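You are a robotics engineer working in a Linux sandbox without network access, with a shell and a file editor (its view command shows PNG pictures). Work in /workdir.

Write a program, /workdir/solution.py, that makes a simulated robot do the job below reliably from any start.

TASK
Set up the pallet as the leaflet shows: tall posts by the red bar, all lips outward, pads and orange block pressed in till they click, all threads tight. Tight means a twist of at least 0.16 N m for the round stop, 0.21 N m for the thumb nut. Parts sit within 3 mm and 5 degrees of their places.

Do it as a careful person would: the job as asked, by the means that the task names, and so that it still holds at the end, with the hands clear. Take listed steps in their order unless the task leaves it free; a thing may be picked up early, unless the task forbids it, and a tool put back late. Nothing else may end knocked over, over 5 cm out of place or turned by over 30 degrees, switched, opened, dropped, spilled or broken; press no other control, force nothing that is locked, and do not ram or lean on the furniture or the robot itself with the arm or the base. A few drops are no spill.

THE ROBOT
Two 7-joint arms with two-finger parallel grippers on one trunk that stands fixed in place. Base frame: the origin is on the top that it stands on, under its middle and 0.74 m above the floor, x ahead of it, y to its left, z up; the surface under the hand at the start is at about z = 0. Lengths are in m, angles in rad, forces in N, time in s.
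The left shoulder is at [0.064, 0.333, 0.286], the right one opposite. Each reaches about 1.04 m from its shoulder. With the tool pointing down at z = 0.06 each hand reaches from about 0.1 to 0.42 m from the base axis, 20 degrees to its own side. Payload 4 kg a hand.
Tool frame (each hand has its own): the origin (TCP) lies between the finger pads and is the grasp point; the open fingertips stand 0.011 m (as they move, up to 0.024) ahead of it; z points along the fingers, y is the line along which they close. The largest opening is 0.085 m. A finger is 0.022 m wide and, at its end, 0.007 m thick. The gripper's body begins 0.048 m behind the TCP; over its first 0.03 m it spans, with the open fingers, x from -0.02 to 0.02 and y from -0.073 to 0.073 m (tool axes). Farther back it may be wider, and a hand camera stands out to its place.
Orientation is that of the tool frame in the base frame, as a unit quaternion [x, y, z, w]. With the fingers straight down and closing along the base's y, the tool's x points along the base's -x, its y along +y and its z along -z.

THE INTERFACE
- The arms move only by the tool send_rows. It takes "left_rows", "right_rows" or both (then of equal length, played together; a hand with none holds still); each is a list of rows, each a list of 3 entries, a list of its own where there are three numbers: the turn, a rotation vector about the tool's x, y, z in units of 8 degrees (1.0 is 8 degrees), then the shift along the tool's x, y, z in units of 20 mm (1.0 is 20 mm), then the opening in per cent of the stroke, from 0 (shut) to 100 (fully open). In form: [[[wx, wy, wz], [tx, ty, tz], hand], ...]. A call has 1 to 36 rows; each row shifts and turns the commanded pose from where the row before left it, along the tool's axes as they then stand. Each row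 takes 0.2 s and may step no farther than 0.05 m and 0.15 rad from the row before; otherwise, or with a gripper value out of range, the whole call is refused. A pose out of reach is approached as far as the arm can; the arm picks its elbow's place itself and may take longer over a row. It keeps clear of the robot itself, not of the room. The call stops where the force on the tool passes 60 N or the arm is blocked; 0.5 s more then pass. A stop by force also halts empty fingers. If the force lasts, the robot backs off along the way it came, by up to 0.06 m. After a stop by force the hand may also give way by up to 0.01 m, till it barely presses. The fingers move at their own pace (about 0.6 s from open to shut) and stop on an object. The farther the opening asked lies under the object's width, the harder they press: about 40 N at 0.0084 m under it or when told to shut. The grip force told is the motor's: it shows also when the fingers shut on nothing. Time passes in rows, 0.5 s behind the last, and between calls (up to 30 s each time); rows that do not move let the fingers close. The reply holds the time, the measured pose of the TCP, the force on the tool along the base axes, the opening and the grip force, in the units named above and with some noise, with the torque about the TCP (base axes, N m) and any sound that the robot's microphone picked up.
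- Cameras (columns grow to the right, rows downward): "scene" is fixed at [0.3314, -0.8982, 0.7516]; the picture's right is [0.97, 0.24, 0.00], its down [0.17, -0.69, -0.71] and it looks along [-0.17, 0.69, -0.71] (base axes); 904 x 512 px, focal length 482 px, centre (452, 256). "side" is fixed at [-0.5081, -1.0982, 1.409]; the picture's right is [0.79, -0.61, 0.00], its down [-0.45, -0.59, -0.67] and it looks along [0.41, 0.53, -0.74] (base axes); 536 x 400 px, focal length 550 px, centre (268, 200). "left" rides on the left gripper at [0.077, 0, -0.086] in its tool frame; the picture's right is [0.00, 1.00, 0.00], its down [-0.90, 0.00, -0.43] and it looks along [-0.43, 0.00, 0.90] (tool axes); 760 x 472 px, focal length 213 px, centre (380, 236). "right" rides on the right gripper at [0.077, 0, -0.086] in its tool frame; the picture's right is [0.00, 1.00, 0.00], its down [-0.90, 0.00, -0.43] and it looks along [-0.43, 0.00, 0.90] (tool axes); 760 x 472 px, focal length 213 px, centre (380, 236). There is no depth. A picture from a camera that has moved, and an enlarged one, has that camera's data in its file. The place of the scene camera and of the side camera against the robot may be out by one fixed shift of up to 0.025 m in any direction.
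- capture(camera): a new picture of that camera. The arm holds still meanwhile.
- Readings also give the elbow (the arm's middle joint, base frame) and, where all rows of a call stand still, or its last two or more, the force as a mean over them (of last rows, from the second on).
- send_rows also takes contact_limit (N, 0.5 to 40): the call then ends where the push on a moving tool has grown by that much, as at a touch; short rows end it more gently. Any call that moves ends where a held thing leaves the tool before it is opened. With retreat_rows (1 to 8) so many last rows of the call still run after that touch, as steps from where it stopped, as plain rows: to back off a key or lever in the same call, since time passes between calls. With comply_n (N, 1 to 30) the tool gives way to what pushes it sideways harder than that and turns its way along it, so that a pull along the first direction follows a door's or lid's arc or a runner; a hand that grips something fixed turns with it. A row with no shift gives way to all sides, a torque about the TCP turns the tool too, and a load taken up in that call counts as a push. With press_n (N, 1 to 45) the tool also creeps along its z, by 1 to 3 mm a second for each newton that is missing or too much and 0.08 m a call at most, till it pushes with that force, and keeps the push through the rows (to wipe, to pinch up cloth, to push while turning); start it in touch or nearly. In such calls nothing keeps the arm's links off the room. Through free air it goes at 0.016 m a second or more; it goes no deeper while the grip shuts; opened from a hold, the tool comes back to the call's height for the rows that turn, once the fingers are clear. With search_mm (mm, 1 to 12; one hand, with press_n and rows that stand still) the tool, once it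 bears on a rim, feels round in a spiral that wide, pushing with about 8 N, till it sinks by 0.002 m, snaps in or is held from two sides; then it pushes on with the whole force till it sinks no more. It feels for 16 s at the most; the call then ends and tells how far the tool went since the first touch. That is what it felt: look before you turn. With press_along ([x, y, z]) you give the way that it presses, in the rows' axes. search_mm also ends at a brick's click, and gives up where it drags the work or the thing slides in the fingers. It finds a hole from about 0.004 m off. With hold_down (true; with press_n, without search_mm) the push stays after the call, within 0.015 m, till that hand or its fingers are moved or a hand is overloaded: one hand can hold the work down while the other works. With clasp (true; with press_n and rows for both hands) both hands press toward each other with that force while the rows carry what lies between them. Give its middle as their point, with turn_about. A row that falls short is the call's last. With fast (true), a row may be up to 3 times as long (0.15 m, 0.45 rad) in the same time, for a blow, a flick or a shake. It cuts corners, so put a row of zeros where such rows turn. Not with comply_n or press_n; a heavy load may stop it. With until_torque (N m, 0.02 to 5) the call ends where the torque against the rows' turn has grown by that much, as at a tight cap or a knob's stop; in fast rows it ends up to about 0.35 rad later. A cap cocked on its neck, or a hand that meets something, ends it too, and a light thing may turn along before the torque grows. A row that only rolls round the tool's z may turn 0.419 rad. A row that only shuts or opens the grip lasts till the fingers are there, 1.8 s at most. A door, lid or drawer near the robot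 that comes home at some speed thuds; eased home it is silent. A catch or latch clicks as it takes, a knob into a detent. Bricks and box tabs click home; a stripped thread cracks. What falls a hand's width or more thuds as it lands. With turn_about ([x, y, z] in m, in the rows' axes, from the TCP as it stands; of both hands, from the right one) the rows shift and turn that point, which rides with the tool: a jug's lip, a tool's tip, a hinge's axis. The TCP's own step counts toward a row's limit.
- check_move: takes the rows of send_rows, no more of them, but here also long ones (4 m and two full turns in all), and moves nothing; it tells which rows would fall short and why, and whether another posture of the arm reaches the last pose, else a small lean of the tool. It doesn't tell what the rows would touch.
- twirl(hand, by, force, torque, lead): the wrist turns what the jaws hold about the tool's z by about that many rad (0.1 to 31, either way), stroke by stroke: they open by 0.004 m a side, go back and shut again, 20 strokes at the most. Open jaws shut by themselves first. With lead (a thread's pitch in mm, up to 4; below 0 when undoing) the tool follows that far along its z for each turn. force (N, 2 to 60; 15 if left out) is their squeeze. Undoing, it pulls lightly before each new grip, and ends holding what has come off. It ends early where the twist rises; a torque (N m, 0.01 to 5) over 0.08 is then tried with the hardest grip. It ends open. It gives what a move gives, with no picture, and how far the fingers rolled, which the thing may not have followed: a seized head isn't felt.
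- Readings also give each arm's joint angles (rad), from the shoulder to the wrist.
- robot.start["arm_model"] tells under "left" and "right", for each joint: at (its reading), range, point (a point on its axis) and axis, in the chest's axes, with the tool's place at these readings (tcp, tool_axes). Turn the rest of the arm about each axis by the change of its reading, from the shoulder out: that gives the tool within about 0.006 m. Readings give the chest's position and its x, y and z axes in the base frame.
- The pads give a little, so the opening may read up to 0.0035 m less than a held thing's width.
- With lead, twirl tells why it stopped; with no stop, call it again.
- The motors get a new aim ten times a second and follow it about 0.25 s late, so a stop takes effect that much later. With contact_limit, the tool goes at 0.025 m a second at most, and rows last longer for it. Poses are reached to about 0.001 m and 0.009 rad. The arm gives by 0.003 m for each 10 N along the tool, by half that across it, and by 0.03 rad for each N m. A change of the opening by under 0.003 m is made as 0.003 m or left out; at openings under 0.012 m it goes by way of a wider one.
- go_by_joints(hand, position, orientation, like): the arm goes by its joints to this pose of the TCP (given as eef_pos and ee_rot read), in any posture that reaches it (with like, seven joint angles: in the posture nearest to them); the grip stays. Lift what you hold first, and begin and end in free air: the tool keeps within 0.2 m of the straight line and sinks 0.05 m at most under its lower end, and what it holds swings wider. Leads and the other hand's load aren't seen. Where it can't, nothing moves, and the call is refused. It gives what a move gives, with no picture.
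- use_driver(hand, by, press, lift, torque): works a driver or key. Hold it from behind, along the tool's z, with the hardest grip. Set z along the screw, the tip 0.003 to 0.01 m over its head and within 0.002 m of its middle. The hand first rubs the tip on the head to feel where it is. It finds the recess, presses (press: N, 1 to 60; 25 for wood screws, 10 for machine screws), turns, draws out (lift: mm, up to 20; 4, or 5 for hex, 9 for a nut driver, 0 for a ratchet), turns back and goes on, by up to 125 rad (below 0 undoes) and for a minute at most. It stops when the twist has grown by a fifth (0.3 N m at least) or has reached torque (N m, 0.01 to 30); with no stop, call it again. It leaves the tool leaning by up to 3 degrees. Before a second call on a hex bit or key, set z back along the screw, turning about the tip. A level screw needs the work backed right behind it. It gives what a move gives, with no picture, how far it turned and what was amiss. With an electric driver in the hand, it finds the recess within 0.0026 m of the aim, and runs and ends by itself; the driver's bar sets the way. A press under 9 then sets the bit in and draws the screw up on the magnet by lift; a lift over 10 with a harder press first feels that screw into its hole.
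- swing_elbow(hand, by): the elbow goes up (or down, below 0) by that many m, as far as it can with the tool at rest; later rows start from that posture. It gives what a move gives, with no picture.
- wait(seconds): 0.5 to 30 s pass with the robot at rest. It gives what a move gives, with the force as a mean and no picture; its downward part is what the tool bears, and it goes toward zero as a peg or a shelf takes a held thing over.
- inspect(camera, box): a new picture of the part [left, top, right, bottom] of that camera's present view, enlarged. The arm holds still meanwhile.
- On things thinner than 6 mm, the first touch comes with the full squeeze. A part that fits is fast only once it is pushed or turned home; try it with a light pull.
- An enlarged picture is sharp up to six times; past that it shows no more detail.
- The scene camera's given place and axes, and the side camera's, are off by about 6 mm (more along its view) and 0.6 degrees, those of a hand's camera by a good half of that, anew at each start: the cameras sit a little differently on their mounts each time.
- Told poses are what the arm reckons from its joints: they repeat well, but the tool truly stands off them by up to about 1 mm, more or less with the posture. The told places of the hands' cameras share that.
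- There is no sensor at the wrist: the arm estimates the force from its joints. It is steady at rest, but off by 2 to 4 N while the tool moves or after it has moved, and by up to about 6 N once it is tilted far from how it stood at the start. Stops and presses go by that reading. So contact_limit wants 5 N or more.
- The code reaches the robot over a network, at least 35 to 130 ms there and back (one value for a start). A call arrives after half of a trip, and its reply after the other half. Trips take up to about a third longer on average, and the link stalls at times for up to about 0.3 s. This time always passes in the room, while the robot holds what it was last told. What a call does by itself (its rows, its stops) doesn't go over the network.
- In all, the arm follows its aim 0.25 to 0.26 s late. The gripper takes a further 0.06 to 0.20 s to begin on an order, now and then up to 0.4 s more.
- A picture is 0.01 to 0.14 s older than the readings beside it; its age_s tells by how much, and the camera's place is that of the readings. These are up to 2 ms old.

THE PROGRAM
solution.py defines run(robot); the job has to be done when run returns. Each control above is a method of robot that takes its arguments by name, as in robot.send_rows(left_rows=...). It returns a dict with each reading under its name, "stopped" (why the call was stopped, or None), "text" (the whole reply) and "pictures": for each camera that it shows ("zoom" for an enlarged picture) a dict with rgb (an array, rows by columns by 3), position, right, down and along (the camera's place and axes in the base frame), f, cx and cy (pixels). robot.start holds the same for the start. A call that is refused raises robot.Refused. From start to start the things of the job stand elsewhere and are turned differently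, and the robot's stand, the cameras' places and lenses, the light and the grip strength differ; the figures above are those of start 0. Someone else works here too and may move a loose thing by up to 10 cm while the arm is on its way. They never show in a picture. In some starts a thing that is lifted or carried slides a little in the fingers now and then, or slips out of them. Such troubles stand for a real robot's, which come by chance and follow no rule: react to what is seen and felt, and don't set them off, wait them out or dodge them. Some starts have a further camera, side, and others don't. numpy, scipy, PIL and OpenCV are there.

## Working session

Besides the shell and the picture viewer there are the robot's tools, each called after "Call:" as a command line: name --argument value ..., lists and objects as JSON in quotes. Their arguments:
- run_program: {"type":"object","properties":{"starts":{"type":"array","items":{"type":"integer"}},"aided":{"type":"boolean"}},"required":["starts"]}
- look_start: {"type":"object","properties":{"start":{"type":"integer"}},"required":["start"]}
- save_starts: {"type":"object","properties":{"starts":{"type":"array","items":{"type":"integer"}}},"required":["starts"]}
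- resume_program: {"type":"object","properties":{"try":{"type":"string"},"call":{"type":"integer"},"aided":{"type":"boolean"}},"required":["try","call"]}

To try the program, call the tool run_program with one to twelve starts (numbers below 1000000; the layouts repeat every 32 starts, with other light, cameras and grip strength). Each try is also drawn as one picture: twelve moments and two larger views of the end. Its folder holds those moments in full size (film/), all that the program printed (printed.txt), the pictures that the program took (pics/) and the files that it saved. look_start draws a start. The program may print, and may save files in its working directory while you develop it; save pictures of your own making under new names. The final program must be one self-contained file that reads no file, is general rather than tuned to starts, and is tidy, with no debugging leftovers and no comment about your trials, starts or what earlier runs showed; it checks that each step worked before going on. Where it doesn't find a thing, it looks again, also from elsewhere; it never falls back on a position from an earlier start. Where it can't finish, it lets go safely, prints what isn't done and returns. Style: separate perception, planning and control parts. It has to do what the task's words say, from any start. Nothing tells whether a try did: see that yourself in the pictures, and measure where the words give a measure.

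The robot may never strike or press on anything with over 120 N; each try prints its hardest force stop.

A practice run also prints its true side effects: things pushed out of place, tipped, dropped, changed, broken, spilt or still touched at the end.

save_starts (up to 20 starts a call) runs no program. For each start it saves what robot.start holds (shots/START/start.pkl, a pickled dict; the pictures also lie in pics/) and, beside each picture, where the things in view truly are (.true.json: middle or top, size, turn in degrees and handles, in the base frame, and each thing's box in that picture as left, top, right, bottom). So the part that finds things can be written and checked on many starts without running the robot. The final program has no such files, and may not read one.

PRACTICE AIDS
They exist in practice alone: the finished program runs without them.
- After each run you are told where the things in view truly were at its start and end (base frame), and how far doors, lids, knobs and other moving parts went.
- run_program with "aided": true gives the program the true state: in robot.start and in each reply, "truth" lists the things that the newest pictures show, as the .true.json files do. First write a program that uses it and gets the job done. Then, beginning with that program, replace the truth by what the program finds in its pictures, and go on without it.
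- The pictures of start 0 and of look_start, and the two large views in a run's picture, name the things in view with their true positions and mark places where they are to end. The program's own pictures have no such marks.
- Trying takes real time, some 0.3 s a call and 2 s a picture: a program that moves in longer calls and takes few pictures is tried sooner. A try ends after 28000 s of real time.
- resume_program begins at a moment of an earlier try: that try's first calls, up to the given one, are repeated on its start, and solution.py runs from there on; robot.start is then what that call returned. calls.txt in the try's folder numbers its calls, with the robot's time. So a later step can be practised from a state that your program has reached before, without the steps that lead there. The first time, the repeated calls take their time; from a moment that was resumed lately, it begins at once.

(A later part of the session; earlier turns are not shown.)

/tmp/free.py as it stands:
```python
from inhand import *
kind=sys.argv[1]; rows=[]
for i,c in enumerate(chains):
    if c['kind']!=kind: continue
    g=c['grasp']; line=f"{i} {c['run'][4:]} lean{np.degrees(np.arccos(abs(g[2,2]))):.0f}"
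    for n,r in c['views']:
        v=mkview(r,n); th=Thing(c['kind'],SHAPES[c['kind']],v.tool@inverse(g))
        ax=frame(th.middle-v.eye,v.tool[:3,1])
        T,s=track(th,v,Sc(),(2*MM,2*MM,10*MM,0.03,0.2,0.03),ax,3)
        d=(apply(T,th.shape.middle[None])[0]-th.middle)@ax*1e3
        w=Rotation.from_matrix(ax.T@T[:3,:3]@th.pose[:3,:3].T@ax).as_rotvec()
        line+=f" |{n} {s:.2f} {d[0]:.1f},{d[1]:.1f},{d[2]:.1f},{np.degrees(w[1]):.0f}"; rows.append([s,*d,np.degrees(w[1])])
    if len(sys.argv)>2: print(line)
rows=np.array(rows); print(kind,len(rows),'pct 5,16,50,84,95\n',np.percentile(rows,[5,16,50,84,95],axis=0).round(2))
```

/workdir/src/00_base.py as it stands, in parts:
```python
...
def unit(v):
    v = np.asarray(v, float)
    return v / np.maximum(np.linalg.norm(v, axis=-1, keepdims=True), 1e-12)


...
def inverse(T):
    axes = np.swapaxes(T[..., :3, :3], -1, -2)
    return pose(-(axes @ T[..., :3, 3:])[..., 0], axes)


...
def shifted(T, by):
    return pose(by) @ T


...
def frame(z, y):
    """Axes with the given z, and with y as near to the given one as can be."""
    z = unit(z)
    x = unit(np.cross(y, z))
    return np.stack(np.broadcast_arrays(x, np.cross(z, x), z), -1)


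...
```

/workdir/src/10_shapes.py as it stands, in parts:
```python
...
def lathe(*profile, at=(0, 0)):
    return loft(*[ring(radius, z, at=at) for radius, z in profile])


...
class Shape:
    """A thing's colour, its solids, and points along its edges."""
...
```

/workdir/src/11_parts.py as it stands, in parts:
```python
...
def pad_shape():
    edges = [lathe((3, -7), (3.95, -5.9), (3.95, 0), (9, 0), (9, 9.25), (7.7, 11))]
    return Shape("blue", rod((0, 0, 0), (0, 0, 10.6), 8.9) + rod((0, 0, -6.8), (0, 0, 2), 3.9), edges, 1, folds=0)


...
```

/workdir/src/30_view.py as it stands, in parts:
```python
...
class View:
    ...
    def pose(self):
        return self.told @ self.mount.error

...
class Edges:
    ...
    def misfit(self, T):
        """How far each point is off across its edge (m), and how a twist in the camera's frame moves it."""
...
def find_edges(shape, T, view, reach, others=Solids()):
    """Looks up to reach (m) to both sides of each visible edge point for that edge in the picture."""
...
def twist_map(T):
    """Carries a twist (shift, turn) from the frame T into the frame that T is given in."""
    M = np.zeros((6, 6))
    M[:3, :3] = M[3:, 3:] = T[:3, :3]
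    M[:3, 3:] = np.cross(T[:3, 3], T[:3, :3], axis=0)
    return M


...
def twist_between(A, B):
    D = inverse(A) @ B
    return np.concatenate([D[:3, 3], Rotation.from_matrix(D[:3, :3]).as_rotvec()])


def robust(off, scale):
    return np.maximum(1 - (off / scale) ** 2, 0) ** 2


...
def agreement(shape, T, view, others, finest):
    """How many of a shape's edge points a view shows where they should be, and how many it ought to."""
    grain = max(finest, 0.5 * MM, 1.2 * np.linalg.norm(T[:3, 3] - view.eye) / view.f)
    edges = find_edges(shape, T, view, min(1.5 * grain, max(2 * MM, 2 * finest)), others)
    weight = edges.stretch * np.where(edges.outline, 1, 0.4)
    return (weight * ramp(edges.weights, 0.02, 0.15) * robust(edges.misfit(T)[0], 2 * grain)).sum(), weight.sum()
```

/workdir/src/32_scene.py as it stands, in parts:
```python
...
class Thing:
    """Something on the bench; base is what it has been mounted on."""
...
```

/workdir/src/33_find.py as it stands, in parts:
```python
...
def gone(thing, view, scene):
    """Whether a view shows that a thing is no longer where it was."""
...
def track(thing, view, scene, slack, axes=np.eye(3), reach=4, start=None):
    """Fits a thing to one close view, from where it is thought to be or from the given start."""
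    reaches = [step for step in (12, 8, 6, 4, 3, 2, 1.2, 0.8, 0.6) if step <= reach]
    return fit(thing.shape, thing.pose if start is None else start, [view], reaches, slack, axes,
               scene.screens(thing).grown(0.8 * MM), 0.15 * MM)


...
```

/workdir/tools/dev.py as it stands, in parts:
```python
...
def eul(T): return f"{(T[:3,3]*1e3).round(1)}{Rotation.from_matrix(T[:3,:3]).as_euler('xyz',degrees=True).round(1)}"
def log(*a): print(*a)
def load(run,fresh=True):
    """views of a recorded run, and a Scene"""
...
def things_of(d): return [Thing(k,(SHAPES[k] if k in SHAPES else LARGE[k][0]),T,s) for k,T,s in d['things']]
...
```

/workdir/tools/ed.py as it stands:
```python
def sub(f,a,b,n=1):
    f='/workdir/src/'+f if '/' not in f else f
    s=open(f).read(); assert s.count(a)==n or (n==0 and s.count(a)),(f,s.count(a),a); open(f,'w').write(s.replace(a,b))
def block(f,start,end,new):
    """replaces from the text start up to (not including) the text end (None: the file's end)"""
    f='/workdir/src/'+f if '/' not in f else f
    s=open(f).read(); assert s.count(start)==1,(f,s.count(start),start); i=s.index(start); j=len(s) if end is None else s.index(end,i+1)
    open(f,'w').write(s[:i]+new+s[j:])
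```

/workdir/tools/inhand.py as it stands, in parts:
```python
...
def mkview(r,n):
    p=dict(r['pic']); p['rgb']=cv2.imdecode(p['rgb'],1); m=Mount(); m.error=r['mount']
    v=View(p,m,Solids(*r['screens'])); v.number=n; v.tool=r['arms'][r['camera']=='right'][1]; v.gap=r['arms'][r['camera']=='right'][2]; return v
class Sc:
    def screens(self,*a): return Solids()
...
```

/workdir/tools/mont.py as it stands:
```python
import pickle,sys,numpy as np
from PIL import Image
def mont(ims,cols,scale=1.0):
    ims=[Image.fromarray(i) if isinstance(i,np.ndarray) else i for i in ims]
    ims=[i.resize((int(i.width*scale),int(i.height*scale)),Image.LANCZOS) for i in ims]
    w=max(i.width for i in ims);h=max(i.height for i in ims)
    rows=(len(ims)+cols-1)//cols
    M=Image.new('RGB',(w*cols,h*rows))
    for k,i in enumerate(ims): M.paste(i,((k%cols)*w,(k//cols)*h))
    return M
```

```bash
cd /workdir; export PYTHONPATH=$PYTHONPATH:tools OMP_NUM_THREADS=1; cat > /tmp/prof.py <<'EOF'
from inhand import *
prof=np.array([(3,-7),(3.95,-5.9),(3.95,0),(9,0),(9,9.25),(7.7,11)],float)
cases=[]
for i,c in enumerate(chains):
    if c['kind']!='pad' or i in (48,49,129,130,232,173,247): continue
    for n,r in c['views'][:2]: cases.append((c['grasp'],n,r))
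for it in range(3):
    shape=Shape("blue", rod((0,0,0),(0,0,10.6),8.7)+rod((0,0,-6.8),(0,0,2),3.8),[lathe(*map(tuple,prof))],1,folds=0)
    H=np.eye(12)*1/(0.5*MM)**2; g=np.zeros(12); sc=[]; dd=[]
    H[7,7]=1e14; H[5,5]=1e14
    for gr,n,r in cases:
        v=mkview(r,n); th=Thing('pad',shape,v.tool@inverse(gr)); ax=frame(th.middle-v.eye,v.tool[:3,1])
        th.pose=shifted(th.pose,0.5*MM*ax[:,2])
        T,s=track(th,v,Sc(),(2*MM,2*MM,0.3*MM,0.02,0.02,0.03),ax,3); sc.append(s)
        e=find_edges(shape,T,v,0.6*MM); off,bc=e.misfit(T); w=e.weights*e.stretch*robust(off,0.6*MM)/(0.7*MM)**2
        rz=np.column_stack([np.hypot(*e.points[:,:2].T),e.points[:,2]])/MM
        # weights on profile vertices
        W=np.zeros((len(rz),6))
        best=np.full(len(rz),9.)
        for k in range(5):
            a,b=prof[k],prof[k+1]; t=np.clip((rz-a)@(b-a)/((b-a)@(b-a)),0,1); d=np.linalg.norm(rz-a-t[:,None]*(b-a),axis=1)
            m=d<best; best[m]=d[m]; W[m]=0; W[m,k]=1-t[m]; W[m,k+1]=t[m]
        R=(inverse(v.pose)@T)[:3,:3]; rad=unit(e.points*(1,1,0))@R.T; up=R[:,2]
        Jp=np.stack([W*(bc[:,:3]*rad).sum(1)[:,None],W*(bc[:,:3]@up)[:,None]],-1).reshape(-1,12)
        Jt=bc@twist_map(inverse(v.pose)@pose(th.middle,ax))
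        A=Jt.T@(Jt*w[:,None])+np.diag(np.array([2*MM,2*MM,0.3*MM,0.02,0.02,0.03])**-2.); B=Jp.T@(Jt*w[:,None])
        tw=twist_between(pose(th.middle,ax),T@inverse(th.pose)@pose(th.middle,ax))
        gt=Jt.T@(w*off)-tw*np.array([2*MM,2*MM,0.3*MM,0.02,0.02,0.03])**-2.
        H+=Jp.T@(Jp*w[:,None])-B@np.linalg.solve(A,B.T); g+=Jp.T@(w*off)-B@np.linalg.solve(A,gt)
    step=np.linalg.solve(H,g).reshape(6,2)/MM; prof+=step
    print(np.median(sc).round(3),prof.round(2).tolist(),(np.sqrt(np.diag(np.linalg.inv(H)))/MM).round(2))
EOF
python3 /tmp/prof.py
```

```text
0.824 [[2.9, -7.03], [3.9, -5.77], [3.95, -0.0], [8.82, 0.0], [8.89, 9.16], [7.7, 10.83]] [0.11 0.12 0.13 0.21 0.12 0.   0.04 0.   0.08 0.14 0.02 0.07]
0.863 [[2.87, -7.02], [3.87, -5.71], [3.95, -0.0], [8.78, 0.0], [8.84, 9.17], [7.7, 10.82]] [0.11 0.12 0.13 0.22 0.12 0.   0.04 0.   0.08 0.14 0.02 0.06]
0.866 [[2.86, -7.01], [3.86, -5.68], [3.95, -0.0], [8.77, 0.0], [8.83, 9.15], [7.7, 10.82]] [0.11 0.12 0.13 0.23 0.12 0.   0.04 0.   0.08 0.15 0.02 0.06]
```

```bash
cd /workdir; export PYTHONPATH=$PYTHONPATH:tools OMP_NUM_THREADS=1; python3 - <<'EOF'
from ed import *
sub('11_parts.py','lathe((3, -7), (3.95, -5.9), (3.95, 0), (9, 0), (9, 9.25), (7.7, 11))','lathe((2.85, -7), (3.85, -5.75), (3.85, 0), (8.8, 0), (8.8, 9.2), (7.7, 10.8))')
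sub('11_parts.py','rod((0, 0, 0), (0, 0, 10.6), 8.9) + rod((0, 0, -6.8), (0, 0, 2), 3.9)','rod((0, 0, 0), (0, 0, 10.6), 8.8) + rod((0, 0, -6.8), (0, 0, 2), 3.8)')
EOF
python3 /tmp/free.py pad v | grep -v lean0 | cut -c1-150
```

```text
20 start32 lean15 |177 0.86 0.1,0.4,1.2,0 |178 0.85 -0.3,-0.6,1.9,0 |180 0.79 -0.2,-0.3,0.4,0
21 start32 lean15 |184 0.86 0.2,0.2,0.7,0 |185 0.88 -1.0,0.5,-0.5,-0 |187 0.86 -0.8,0.7,-2.0,-0
47 start35 lean15 |190 0.87 -0.2,-0.5,0.5,-0 |191 0.87 -0.2,-0.1,0.7,-0 |193 0.86 -0.2,-0.3,0.6,-1
48 start35 lean60 |197 0.70 1.9,0.8,16.5,-17
49 start35 lean60 |205 0.69 2.0,-0.7,16.4,-16 |206 0.90 0.5,-0.0,-2.1,1
50 start35 lean45 |211 0.88 -0.8,0.5,-1.8,0 |212 0.86 -0.1,-0.9,-3.3,1
68 start36 lean75 |199 0.91 -0.3,0.1,-0.7,0 |200 0.91 -0.3,0.1,-0.6,0
69 start36 lean45 |205 0.87 -0.5,-0.3,-2.3,-0 |206 0.84 2.1,-0.3,-1.3,1 |207 0.84 1.8,-0.2,-1.2,1
85 start38 lean15 |212 0.83 0.2,-0.2,2.0,1 |213 0.88 0.9,-0.3,-0.7,-0 |215 0.86 1.0,-0.2,-0.7,-0
86 start38 lean15 |219 0.88 -0.3,-0.7,1.2,-0 |220 0.87 -0.6,-0.1,1.3,-0 |222 0.87 -1.0,-0.0,2.2,-0
87 start38 lean45 |226 0.77 -0.8,-0.7,1.3,-0 |227 0.85 -0.6,-0.9,-0.4,0
104 start39 lean30 |203 0.91 0.1,0.3,2.3,-0 |204 0.91 0.6,-0.4,1.6,-0 |206 0.66 0.5,-0.4,0.4,1
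115 start40 lean30 |168 0.92 -0.2,0.8,2.2,-0 |169 0.90 0.2,-1.0,1.8,-0 |170 0.92 0.6,-1.2,1.9,-0 |172 0.56 -0.2,-1.3,2.9,6
116 start40 lean15 |176 0.86 -0.8,-0.2,0.4,0 |177 0.87 -0.1,-0.6,0.1,0 |179 0.79 -0.3,-0.8,0.5,-0
129 start42 lean60 |184 0.75 0.7,-0.5,14.2,-14
130 start42 lean60 |192 0.76 1.5,0.7,17.0,-15 |193 0.81 0.2,-0.9,19.9,-14 |194 0.80 0.1,-0.8,19.7,-15
131 start42 lean45 |199 0.88 -1.0,0.7,-1.7,-0 |200 0.84 0.2,0.9,-1.6,1
134 start24 lean90 |89 0.88 -0.9,0.7,-0.5,-1 |90 0.88 -1.7,-1.3,-0.4,-0 |91 0.88 -1.7,-1.1,-0.3,-0
135 start24 lean90 |96 0.93 0.7,-1.2,0.8,1 |97 0.94 0.2,-1.1,0.7,1 |98 0.93 0.2,-1.1,0.7,1
137 start34 lean30 |97 0.91 -1.7,0.7,-0.6,-1 |98 0.69 -1.2,-0.5,2.3,1
140 start4 lean90 |97 0.89 -0.5,0.6,-0.7,1 |98 0.90 -1.1,0.2,-0.8,1
141 start4 lean90 |103 0.89 0.1,-0.0,0.1,1 |104 0.91 -0.1,-0.6,1.3,1 |105 0.92 0.0,-0.7,1.2,1
143 start40 lean45 |88 0.87 -1.3,0.3,3.2,3 |89 0.87 -0.2,0.9,1.3,-1 |90 0.88 -0.2,1.0,1.5,-1
154 start13 lean15 |163 0.87 -0.1,0.3,1.6,0 |164 0.87 -1.1,-0.2,3.5,0
156 start13 lean15 |176 0.87 0.9,-0.7,1.8,-1 |177 0.84 1.1,0.7,3.9,-1 |178 0.85 1.1,1.0,3.7,-1
157 start13 lean15 |190 0.86 0.5,-0.1,1.0,-1 |191 0.85 -0.9,1.0,2.0,-2 |192 0.85 -0.9,1.3,1.2,-2 |194 0.79 -0.6,0.7,1.6,-2
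172 start14 lean15 |190 0.84 0.2,0.1,1.1,0 |191 0.84 -0.1,0.5,1.2,0 |193 0.78 0.3,0.5,1.7,0
173 start14 lean15 |197 0.69 0.0,-0.1,0.7,7 |198 0.79 0.9,0.8,-0.4,-1 |199 0.79 0.0,1.1,-1.5,14 |200 0.76 0.1,0.7,-1.9,13
201 start16 lean15 |199 0.87 0.7,0.6,1.4,-0 |200 0.87 -0.1,-0.8,2.0,-0 |201 0.87 -0.2,-0.9,2.1,-0 |203 0.81 -0.2,-0.5,2.5,-0
202 start16 lean15 |207 0.84 -0.4,0.4,1.8,-0 |208 0.85 -0.6,0.3,1.9,-0 |210 0.83 -0.8,0.2,1.6,-1
217 start18 lean30 |187 0.91 -0.4,1.4,0.2,0 |188 0.91 -1.0,-0.3,0.8,0 |189 0.79 -1.1,0.0,1.6,-1
231 start19 lean15 |202 0.88 -0.9,0.6,-0.7,-1 |203 0.88 0.6,0.5,-0.4,-2 |204 0.89 0.6,0.5,-0.5,-2
232 start19 lean30 |213 0.91 1.0,0.8,5.3,-0 |214 0.92 -0.1,-0.7,6.0,-0 |215 0.93 -0.4,-0.9,5.9,-0 |217 0.92 -0.0,-0.4,4.2,-1
247 start20 lean45 |212 0.77 0.0,1.3,1.7,1 |213 0.78 -0.9,-0.5,1.5,2 |214 0.73 -0.9,-0.8,1.6,1
248 start20 lean90 |219 0.92 0.5,1.5,1.6,-1 |220 0.90 1.4,0.3,1.7,-1 |221 0.91 1.4,0.3,1.8,-1
262 start21 lean15 |178 0.86 -0.1,0.8,0.1,0 |179 0.86 0.3,-0.5,1.0,0 |180 0.87 0.1,-0.5,1.6,0 |182 0.78 0.0,-0.7,0.0,0
pad 251 pct 5,16,50,84,95
 [[ 0.78 -1.32 -1.07 -1.57 -1.92]
 [ 0.83 -1.   -0.7  -0.58 -0.81]
 [ 0.86 -0.22 -0.06  0.62 -0.3 ]
 [ 0.88  0.56  0.69  1.7   0.26]
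 [ 0.91  1.05  1.    3.34  0.92]]
```

```bash
cd /workdir; python3 tools/lg.py 025_start16 -a | grep -A32 "in hand .* 207 " | cut -c1-200; echo; python3 tools/lg.py '025_start*' -a | grep -E " (press|push) " | grep -oE "\] [a-z]+( [a-z]+)* (None|stopped)" | sort | uniq -c;  grep -ohE "\] [a-z ]+$" runs/02*/log.txt | sort | uniq -c | sort -rn | head
```

```text
1700 in hand 0.58 207 [-5.2 -0.6 7.6 0.1 -153.5 -0.] 17.2
1717 firm 0.63 0.2 slid 0.55 [0. -0.2 0.2]
1717 in hand 0.63 208 [-0.2 -0.2 -0. 0.2 6.8 -0.1] 17.2
1717 locate deck 0.87 209 [1.3 -0. 0.1 0.1 -0. -0.4]
1717 locate post 0.86 [0.1 -0. -0. 0.5 -0.2 4.1]
1720 firm 0.54 0.3 slid 0.54 [0. -0.1 0.4]
1720 in hand 0.54 210 [-0.3 -0.1 -0. 0.5 3.5 -0.3] 17.9
1720 locate deck 0.88 210 [-0.1 -0.3 0. 0. 0. -0.3]
1720 locate post 0.85 [0.1 -0.1 -0. 0.6 0. 1.1]
1724 press 7 {} off [0.7 -1. 0.7] [-1.01 -0.06 2.76] None
1726 press 7 {} off [1.2 -0.9 0.7] [-0.32 0.04 5.39] None
1728 press 20 {} off [1.7 -1.3 0.3] [-1.53 2.67 17.7] None
1730 press 30 {} off [1.9 -1.6 0.1] [-3.24 4.86 27.68] None
1736 locate deck 0.89 211 [0.1 -0.1 -0. 0.1 0.1 0.4]
1736 locate post 0.88 [0.4 -0.4 -0. 0.5 -0.1 5.9]
1736 on seat pad 0.53 211 [0.4 0. 5.5 -2. 2.5 -1308.5]
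1751 push 8 [0.6 -0.8 2.3] [-1.71 0.66 6.42]
1754 push 22 [0.5 -1.4 2.1] [-3.7 2.47 20.8]
1756 push 35 [0.6 -1.6 1.7] [-6.37 4.59 34.09]
1759 locate deck 0.89 212 [-0.4 0.8 0.1 -0.2 -0.1 -1.]
1759 locate post 0.82 [-0.4 -0.5 -0. -0. 0.1 1.5]
1759 on seat pad 0.62 212 [0.5 0. -0.9 -0.2 4.1 0.8]
1764 end 335 MB cpu 75

     36 ] snap None
      2 ] snap
```

```bash
cd /workdir; python3 - <<'EOF'
import re,glob
# per insertion: kind, sequence of presses
for f in sorted(glob.glob('runs/02[25]*/log.txt')):
    kind=None; seq=[]; out=[]
    for l in open(f):
        m=re.search(r'===== (.*)',l)
        if m:
            if seq and kind in('pad','block'): out.append(kind[0]+':'+' '.join(seq))
            kind=m[1]; seq=[]
        m=re.search(r' press (\d+) (\{.*?\}) off \[(.*?)\] \[(.*?)\] (\S*)',l)
        if m: seq.append(f"{m[1]}{'s' if len(m[2])>2 else ''}={float(m[3].split()[2]):.1f}{'!' if 'snap' in l else ''}")
        m=re.search(r' push (\d+) \[(.*?)\]',l)
        if m: seq.append(f"P{m[1]}={float(m[2].split()[2]):.1f}{'!' if 'snap' in l else ''}")
    out.append(kind[0]+':'+' '.join(seq))
    print(f[5:-8],' | '.join(out))
EOF
```

```text
022_start32 b:7=0.8 7=0.8 20=-0.3! | p:7=1.7 7=1.7 20=0.6! | p:7=1.7 7=1.7 20=0.8! | p:7=0.4 7=0.4 20=-0.5! | p:7=1.4 7=1.4 20=0.5!
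022_start34 b:7=0.0 7=0.0 20=-1.2! | p:7=0.9 7=0.9 20=-0.1! | p:7=0.8 7=0.9 20=-0.2! | p:7=1.5 7=1.5 20=0.4! | p:
022_start35 b:7=0.5 7=0.5 20=-0.5! | p:7=1.4 7=1.4 20=0.2! | p:7=1.9 7=1.8 20=0.7! | p:7=2.1 7=2.1 20=0.5! | p:7=8.2 7=8.2 9s=3.1 20=0.8!
022_start36 b:7=0.6 7=0.6 20=-0.5! | p:7=1.9 7=1.9 20=0.8! | p:7=3.5 7=1.1 7=1.1 20=-0.7! | p:7=1.0 7=1.0 20=0.0! | p:7=1.9 7=1.8 20=0.5!
022_start38 b:7=4.5 7=4.5 20=4.4 30=1.6 7=0.4 7=0.3 20=-1.0! | p:7=1.9 7=1.9 20=0.8! | p:7=0.6 7=-0.3 20=-1.1! | p:7=1.8 7=1.8 20=0.5! | p:7=1.9 7=1.9 20=0.6!
022_start39 b:7=-0.4 7=-0.3 20=-1.3! | p:7=1.7 7=1.6 20=0.1! | p:7=1.3 7=1.4 20=0.3! | p:7=1.9 7=1.9 20=0.6! | p:7=6.7 7=6.7 9s=0.5!
022_start40 b:P8=-0.3 P22=-1.3! | p:7=0.3 7=0.2 20=-0.9! | p:7=1.4 7=1.4 20=-0.0! | p:7=1.8 7=1.6 20=0.4! | p:
022_start42 b:7=-0.1 7=-0.3 20=-1.3! | p:7=1.9 7=1.9 20=0.6! | p:7=6.2 7=1.2 7=1.0 20=-0.6! | p:7=1.4 7=1.4 20=0.1! | p:7=1.4 7=1.4 20=0.3!
025_start13 b:7=1.4 7=1.4 20=0.1! | p:7=1.5 7=1.6 20=0.6! | p:7=1.7 7=1.7 20=0.7! | p:7=1.9 7=1.8 20=1.1 30=0.9
025_start14 b:7=0.6 7=0.6 20=-0.5! | p:7=1.0 7=1.0 20=-0.0! | p:7=1.5 7=1.5 20=0.3! | p:7=-1.8 7=-3.2 7=-3.2 20=-4.3! | p:7=9.3 9s=4.4 20=2.2!
025_start15 b:7=1.7 7=1.6 20=0.2! | p:7=1.1 7=1.1 20=0.1! | p:7=8.2 7=8.2 9s=2.9 20=1.3! | p:7=1.2 7=1.2 20=-0.0! | p:7=1.4 7=1.4 20=0.2!
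025_start16 b:7=8.5 9s=2.6 20=1.4! | p:7=1.1 7=1.2 20=-0.2! | p:7=1.1 7=1.1 20=0.1! | p:7=2.6 7=2.6 20=1.4! | p:7=0.7 7=0.7 20=0.3 30=0.1 P8=2.3 P22=2.1 P35=1.7
025_start18 b:7=1.4 7=1.4 20=-0.0! | p:7=1.3 7=1.3 20=0.5! | p:7=1.1 7=1.1 20=-0.1! | p:7=1.5 7=1.5 20=0.5! | p:7=1.5 7=1.6 20=0.5!
025_start19 b:7=-1.6 7=-1.5 20=-2.7! | p:7=1.1 7=1.1 20=0.2! | p:7=1.7 7=1.8 20=0.8! | p:7=7.9 9s=3.1 20=1.5! | p:7=4.2 7=4.1 9s=5.3 20=-10.7 20=-10.8 30=-10.9
025_start20 b:7=0.4 7=0.3 20=-1.1! | p:7=1.1 7=1.0 20=-0.2! | p:7=6.6 7=6.5 9s=6.4 7=1.1 7=1.1 20=-0.1! | p:7=1.2 7=1.1 20=0.1! | p:7=1.8 7=1.7 20=0.5!
025_start21 b:7=0.8 7=0.9 20=-0.4! | p:7=1.5 7=1.2 20=-0.4! | p:7=1.7 7=1.6 20=0.4! | p:7=1.5 7=1.6 20=0.5! | p:7=-0.5 7=-0.7 20=-2.0!
```

```bash
cd /workdir; export PYTHONPATH=$PYTHONPATH:tools OMP_NUM_THREADS=1; cat > /tmp/mnt.py <<'EOF'
from dev import *
import re
for run in ['025_start19','025_start13']:
    views,sc,d=load(run,False); sc.things=things_of(d); sc.bench=d['bench']; sc.unexplored=0; sc.doubt=0.01
    print(run,[(v.number,round(v.time)) for v in views[-60:]][::3])
    t0={'025_start19':(1777,1795),'025_start13':None}[run]
    if t0 is None:
        lt=[float(l.split('s/')[0]) for l in open(f'/workdir/runs/{run}/log.txt') if 'TROUBLE' in l]; print(lt); t0=(lt[-3]+1,lt[-3]+25)
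    vs=[v for v in views if t0[0]<v.time<t0[1]]; print([v.number for v in vs])
    for th in sc.things:
        if th.kind in KINDS:
            r=np.array([agreement(th.shape,th.pose,v,sc.screens(th),2.5*MM) for v in vs]).sum(0); r2=np.array([agreement(th.shape,th.pose,v,sc.screens(th),1.2*MM) for v in vs]).sum(0)
            print(' ',th.kind,eul(th.pose),r.round(),round(r[0]/(r[1]+5),2),round(r2[0]/(r2[1]+5),2),[int(gone(th,v,sc)) for v in vs])
EOF
python3 /tmp/mnt.py
```

```text
025_start19 [(219, 1788), (222, 1788), (225, 1813), (228, 1819), (231, 1839), (234, 1862), (237, 1887), (240, 1914), (243, 1914), (246, 1943), (249, 1950), (252, 1969), (255, 2002), (258, 2044), (261, 2051), (264, 2069), (267, 2098), (270, 2104), (273, 2143), (276, 2143)]
[219, 220, 221, 222, 223]
  pad [271.4 -41.4  45. ][-1.1 -0.8 75.8] [  5. 190.] 0.02 0.01 [0, 0, 0, 0, 0]
  stop [228.3  25.5  26. ][-0.  -0.  94.7] [544. 643.] 0.84 0.72 [0, 0, 0, 0, 0]
  tall post [ 187.3 -158.5   26. ][-0.  -0.  94.7] [521. 584.] 0.88 0.78 [0, 0, 0, 0, 0]
  nut [ 220.2 -216.    46. ][-0.  -0.  94.7] [217. 258.] 0.83 0.65 [0, 0, 0, 0, 0]
  pad [ 296.  -149.5   78. ][  0.    0.  -85.3] [ 16. 220.] 0.07 0.04 [1, 1, 0, 0, 1]
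  pad [ 190.3 -158.2   78. ][-0.  -0.  94.7] [214. 218.] 0.96 0.85 [0, 0, 0, 0, 0]
  short post [177.4 -38.9  26. ][-0.  -0.  94.7] [301. 503.] 0.59 0.38 [0, 0, 0, 0, 0]
  tall post [ 298.9 -149.2   26. ][  0.    0.  -85.3] [124. 620.] 0.2 0.13 [0, 0, 0, 0, 0]
  short post [289.  -29.7  26. ][  0.    0.  -85.3] [605. 681.] 0.88 0.74 [0, 0, 0, 0, 0]
  block [238.2 -94.1  26. ][-0.  -0.  94.7] [367. 387.] 0.94 0.79 [0, 0, 0, 0, 0]
  pad [180.4 -38.7  56. ][-0.  -0.  94.7] [ 35. 213.] 0.16 0.12 [1, 1, 0, 0, 1]
  nut [ 276.  -211.3   46. ][-0.  -0.  94.7] [153. 178.] 0.84 0.64 [0, 0, 0, 0, 0]
  bar [ 248.1 -213.7   36. ][-0.  -0.  94.7] [318. 352.] 0.89 0.73 [0, 0, 0, 0, 0]
025_start13 [(874, 3778), (877, 3788), (880, 3788), (883, 3804), (886, 3804), (889, 3813), (892, 3823), (895, 3838), (898, 3838), (901, 3851), (904, 3864), (907, 3878), (910, 3886), (913, 3886), (916, 3903), (919, 3913), (922, 3919), (925, 3919), (928, 3934), (931, 3943)]
[1542.0, 1620.0, 1761.0, 1963.0, 2121.0, 2289.0, 2458.0, 2621.0, 2790.0, 2959.0, 3134.0, 3303.0, 3463.0, 3616.0, 3778.0, 3943.0]
[827, 828]
  pad [ 175.5 -181.5   78. ][  0.    0.  163.6] [127. 132.] 0.92 0.78 [0, 0]
  bar [ 132.9 -113.7   36. ][  0.    0.  -16.4] [140. 184.] 0.74 0.62 [0, 0]
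  tall post [206.2 -76.9  26. ][  0.    0.  -16.4] [286. 329.] 0.86 0.7 [0, 0]
  nut [140.7 -86.9  46. ][  0.    0.  -16.4] [ 87. 119.] 0.7 0.5 [0, 0]
  short post [ 321.3 -110.7   26. ][  0.    0.  -16.4] [280. 379.] 0.73 0.68 [0, 0]
  nut [ 125.  -140.6   46. ][  0.    0.  -16.4] [ 81. 116.] 0.67 0.6 [0, 0]
  short post [ 289.8 -218.2   26. ][  0.    0.  163.6] [312. 356.] 0.87 0.78 [0, 0]
  tall post [ 174.6 -184.4   26. ][  0.    0.  163.6] [342. 373.] 0.91 0.82 [0, 0]
  block [ 248.  -147.5   26. ][  0.    0.  -16.4] [203. 248.] 0.8 0.66 [0, 0]
  pad [205.4 -79.8  78. ][  0.    0.  -16.4] [ 93. 103.] 0.86 0.7 [0, 0]
  stop [ 363.1 -181.3   26. ][  0.    0.  -16.4] [246. 322.] 0.75 0.61 [0, 0]
  pad [ 322.8 -272.8   10. ][ 180.     0.  -126.2] [117. 142.] 0.79 0.7 [0, 0]
```

```bash
cd /workdir; grep -h "locate post" runs/02*/log.txt | awk '{print $4}' | sort -n | head -8 | tr '\n' ' '; echo; grep -h "locate deck" runs/02*/log.txt | awk '{print $4}' | sort -n | head -8 | tr '\n' ' '; echo;  grep -H "on seat" runs/02*/log.txt | sed -E 's/runs.(.*).log.txt:.* on seat ([a-z ]+) ([0-9.]+) (.*)/\3 \2 \1 \4/' | sort -n | head -14; echo; grep -H " confirm " runs/02*/log.txt | sed -E 's/runs.(.*).log.txt:.* confirm ([a-z ]+) ([0-9.-]+) (.*)/\3 \2 \1 \4/' | sort -n | head -14; cat src/40_space.py | head -140
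```

```text
0.63 0.66 0.7 0.71 0.72 0.72 0.72 0.72 
0.19 0.78 0.78 0.79 0.79 0.79 0.8 0.8 
0.43 block 022_start38 101 [ 0.  -0.   7.6  0.4  1.  -6.2]
0.43 pad 025_start13 195 [   0.3    0.     5.9    0.9    0.7 1309.4]
0.52 pad 023_start4 111 [   0.1   -0.1    8.     1.1   -0.8 3141.4]
0.52 stop 025_start14 124 [ -0.2   0.    1.2   0.8   1.7 -66.6]
0.53 pad 025_start16 211 [    0.4     0.      5.5    -2.      2.5 -1308.5]
0.55 stop 025_start16 136 [  0.1   0.1   0.9   1.2  -1.3 142.2]
0.57 stop 025_start16 135 [  0.1   0.1   4.7   2.7   0.7 -45.5]
0.58 nut 022_start35 127 [  0.    0.    0.1  -0.2  -0.1 295.5]
0.59 stop 025_start13 125 [-0.3  0.  -0.1 -1.3  4.9 -0.7]
0.6 stop 025_start14 123 [ -0.1  -0.2   4.1  -3.4  -1.1 -42.4]
0.62 pad 025_start16 212 [ 0.5  0.  -0.9 -0.2  4.1  0.8]
0.64 stop 025_start13 124 [ -0.1   0.    4.9  -0.4   2.9 180.5]
0.65 stop 022_start40 128 [-0.3 -0.2  0.2 -4.8  4.2 16.8]
0.68 stop 022_start34 124 [-0.2 -0.1 -0.  -3.4  3.2  9. ]

0.7 pad 023_start34 105 [ 1.2  0.5 -0.  -1.7  2.2  1.6]
0.77 block 025_start19 97 [ 1.8 -0.7 -1.2  2.3  1.9 -0.3]
0.77 pad 022_start35 204 [ 0.  -0.6 -0.1  0.1  4.9 -0.7]
0.77 pad 023_start34 89 [ 0.   0.2 -0.  -0.8  3.8  0.9]
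0.78 pad 025_start20 211 [ 0.2  0.1 -1.2  2.1 -1.4  0.1]
0.79 pad 025_start19 212 [-0.7  0.4 -0.1 -1.7 -0.6  8.5]
0.79 pad 025_start20 216 [-0.5  0.  -1.2  2.4 10.4 -0.1]
0.8 pad 023_start34 96 [ 0.8 -0.5 -0.1  0.6  2.1  1.8]
0.8 pad 025_start20 218 [-0.1 -0.   1.8 -9.6  4.1 -0. ]
0.81 pad 022_start39 202 [-1.2 -0.8 -0.1  4.2 -0.4  2.1]
0.81 pad 022_start40 167 [-2.  -1.   0.1  2.6  5.2 -4.1]
0.81 pad 023_start4 100 [-0.9 -0.1 -0.7 -1.8 -7.   0. ]
0.81 pad 023_start4 96 [ 0.7 -0.1 -0.1 -1.8 -4.9  0.1]
0.82 nut 022_start36 104 [ 0.2 -2.7  0.1 -0.8 -0.3 -8.3]


# =============================================================================
# Planning
# =============================================================================

SWIVELS = (0, 0.35, -0.35, 0.7, -0.7, 1.05, -1.05)
BALLS = np.array([(link, share, radius) for link, radius, shares in ((0, 0.06, np.linspace(0.42, 1, 6)),
                                                                     (1, 0.053, np.linspace(0.15, 1, 7)),
                                                                     (2, 0.048, (0.15, 0.3))) for share in shares])


class Space:
    """Where one arm can go among the obstacles."""

    def __init__(self, arm, bench, floor, standing):
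        self.arm, self.kinematics, self.bench = arm, arm.kinematics, bench
        self.standing, self.obstacles = standing, floor + standing

    def hand_room(self, tools, points, floor=True):
        """For each tool pose, how far the points that ride with the tool keep from the obstacles."""
        obstacles = self.obstacles if floor else self.standing
        rooms = [obstacles.distance(apply(tools[k:k + 400].astype(np.float32), points.astype(np.float32)), 0.03).min(1)
                 for k in range(0, len(tools), 400)]
        return np.concatenate(rooms) if rooms else np.zeros(0)

    def arm_room(self, q):
        """For each posture, how far the links keep from the obstacles, and the hand from the upper arm."""
        joints, tool = self.kinematics.joints(q)
        chain = np.concatenate([joints[:, [1, 3, 5]], tool[:, None, :3, 3]], 1)
        link, share = BALLS[:, 0].astype(int), BALLS[:, 1, None]
        balls = chain[:, link] * (1 - share) + chain[:, link + 1] * share
        room = (self.obstacles.distance(balls, 0.12) - BALLS[:, 2]).min(1)
        corners = apply(tool, rectangle(0.15, 0.14, -0.08, (0.02, 0))) - chain[:, :1]
        corners = np.concatenate([corners, tool[:, None, :3, 3] - chain[:, :1]], 1)
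        upper = (chain[:, 1] - chain[:, 0])[:, None]
        along = np.clip((corners * upper).sum(2) / (upper ** 2).sum(2), 0, 1)[..., None]
        return np.minimum(room, np.linalg.norm(corners - along * upper, axis=2).min(1) - 0.06)

    def strain(self, q, room):
        """The cost of postures that come near the joints' ends or the obstacles."""
        play = self.kinematics.play(q)
        return np.where((play > 0.05) & (room > 0.012), 1.5 * ramp(play, 0.3, 0) ** 2 + 2 * ramp(room, 0.05, 0.01), np.inf)

    def postures(self, tools, exact=True, swivels=SWIVELS):
        """The best posture for each tool pose, and its cost (infinite where there is none)."""
        best, costs = np.zeros((len(tools), 7)), np.full(len(tools), np.inf)
        wrist = tools[:, :3, 3] - self.kinematics.hand * tools[:, :3, 2]
        span = np.linalg.norm(wrist - self.kinematics.shoulder, axis=1)
        within = (span > 0.24) & (span < 0.735)
        for swivel in swivels:
            todo = np.flatnonzero(within & (costs > 0.3 + 0.6 * abs(swivel)))
            q = self.kinematics.guess(tools[todo], swivel)
            ok = self.kinematics.play(q) > (0 if exact else 0.1)
            todo, q = todo[ok], q[ok]
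            if exact and len(todo):
                q, ok = self.kinematics.follow(q, tools[todo], 4)
                todo, q = todo[ok], q[ok]
            if len(todo):
                cost = self.strain(q, self.arm_room(q)) + 0.6 * abs(swivel)
                better = cost < costs[todo]
                best[todo[better]], costs[todo[better]] = q[better], cost[better]
        return best, costs

    def glide(self, q, tools):
        """Follows the tool through poses as rows would: the postures reached, as far as they are sound."""
        reached = []
        for tool in tools:
            (q,), (ok,) = self.kinematics.follow(q[None], tool[None])
            if not ok or self.arm_room(q[None])[0] < 0.008:
                break
            reached.append(q)
        return reached

    def path(self, goal, points, rng, laden=False):
        """Postures that lead clear of everything from the arm's own to the goal, or None.

        A laden hand also keeps over the bench.
        """
        def room_at(q):
            tools = self.kinematics.forward(q)
            inside = (BENCH - np.abs(apply(inverse(self.bench), tools[:, :3, 3])[:, :2])).min(1)
            return np.min([self.arm_room(q), self.hand_room(tools, points), inside / 3 + (not laden)], 0)

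        def free(a, b):
            q = np.linspace(a, b, int(np.abs(b - a).max() / 0.03) + 2)
            away = np.abs(q[:, None] - ends).max(2)
            return (room_at(q) > np.minimum((at_ends - 2 * MM + 0.04 * away).min(1), 0.022)).all()

        ends = np.array([self.arm.q, goal])
        tools, at_ends = self.kinematics.forward(ends), room_at(ends)
        if free(*ends):
            return [goal]
        for height in (0.05, 0.12, 0.2):
            raised, ok = self.kinematics.follow(ends, shifted(tools, height * Z), 8)
            way = [ends[0], *raised[ok], goal]
            if all(free(a, b) for a, b in zip(way, way[1:])):
                return self._shortened(way, free)
        trees = [[(end, None)] for end in ends]
        low, high = self.kinematics.limits.T + [[0.1], [-0.1]]
        for k in range(1500):
            aim = np.clip(ends[0] + rng.random() * (goal - ends[0]) + rng.normal(0, 0.3 + k / 800, 7), low, high)
            first = self._grow(trees[k % 2], aim, free, 1)
            second = self._grow(trees[1 - k % 2], first[0], free, 20)
            if second[0] is first[0]:
                halves = [self._branch(node) for node in ((first, second) if k % 2 == 0 else (second, first))]
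                return self._shortened(halves[0][::-1] + halves[1][1:], free)
        return None

    @staticmethod
    def _grow(tree, aim, free, steps):
        node = min(tree, key=lambda item: np.abs(item[0] - aim).sum())
        for _ in range(steps):
            far = np.abs(aim - node[0]).max()
            q = aim if far < 0.5 else node[0] + (aim - node[0]) * 0.5 / far
            if node[0] is aim or not free(node[0], q):
                break
            node = (q, node)
            tree.append(node)
        return node

    @staticmethod
    def _branch(node):
        postures = []
        while node:
            postures.append(node[0])
            node = node[1]
        return postures

    @staticmethod
    def _shortened(way, free):
        kept, k = [], 0
        while k < len(way) - 1:
            k = next((j for j in range(len(way) - 1, k + 1, -1) if free(way[k], way[j])), k + 1)
            kept.append(way[k])
        return kept
```

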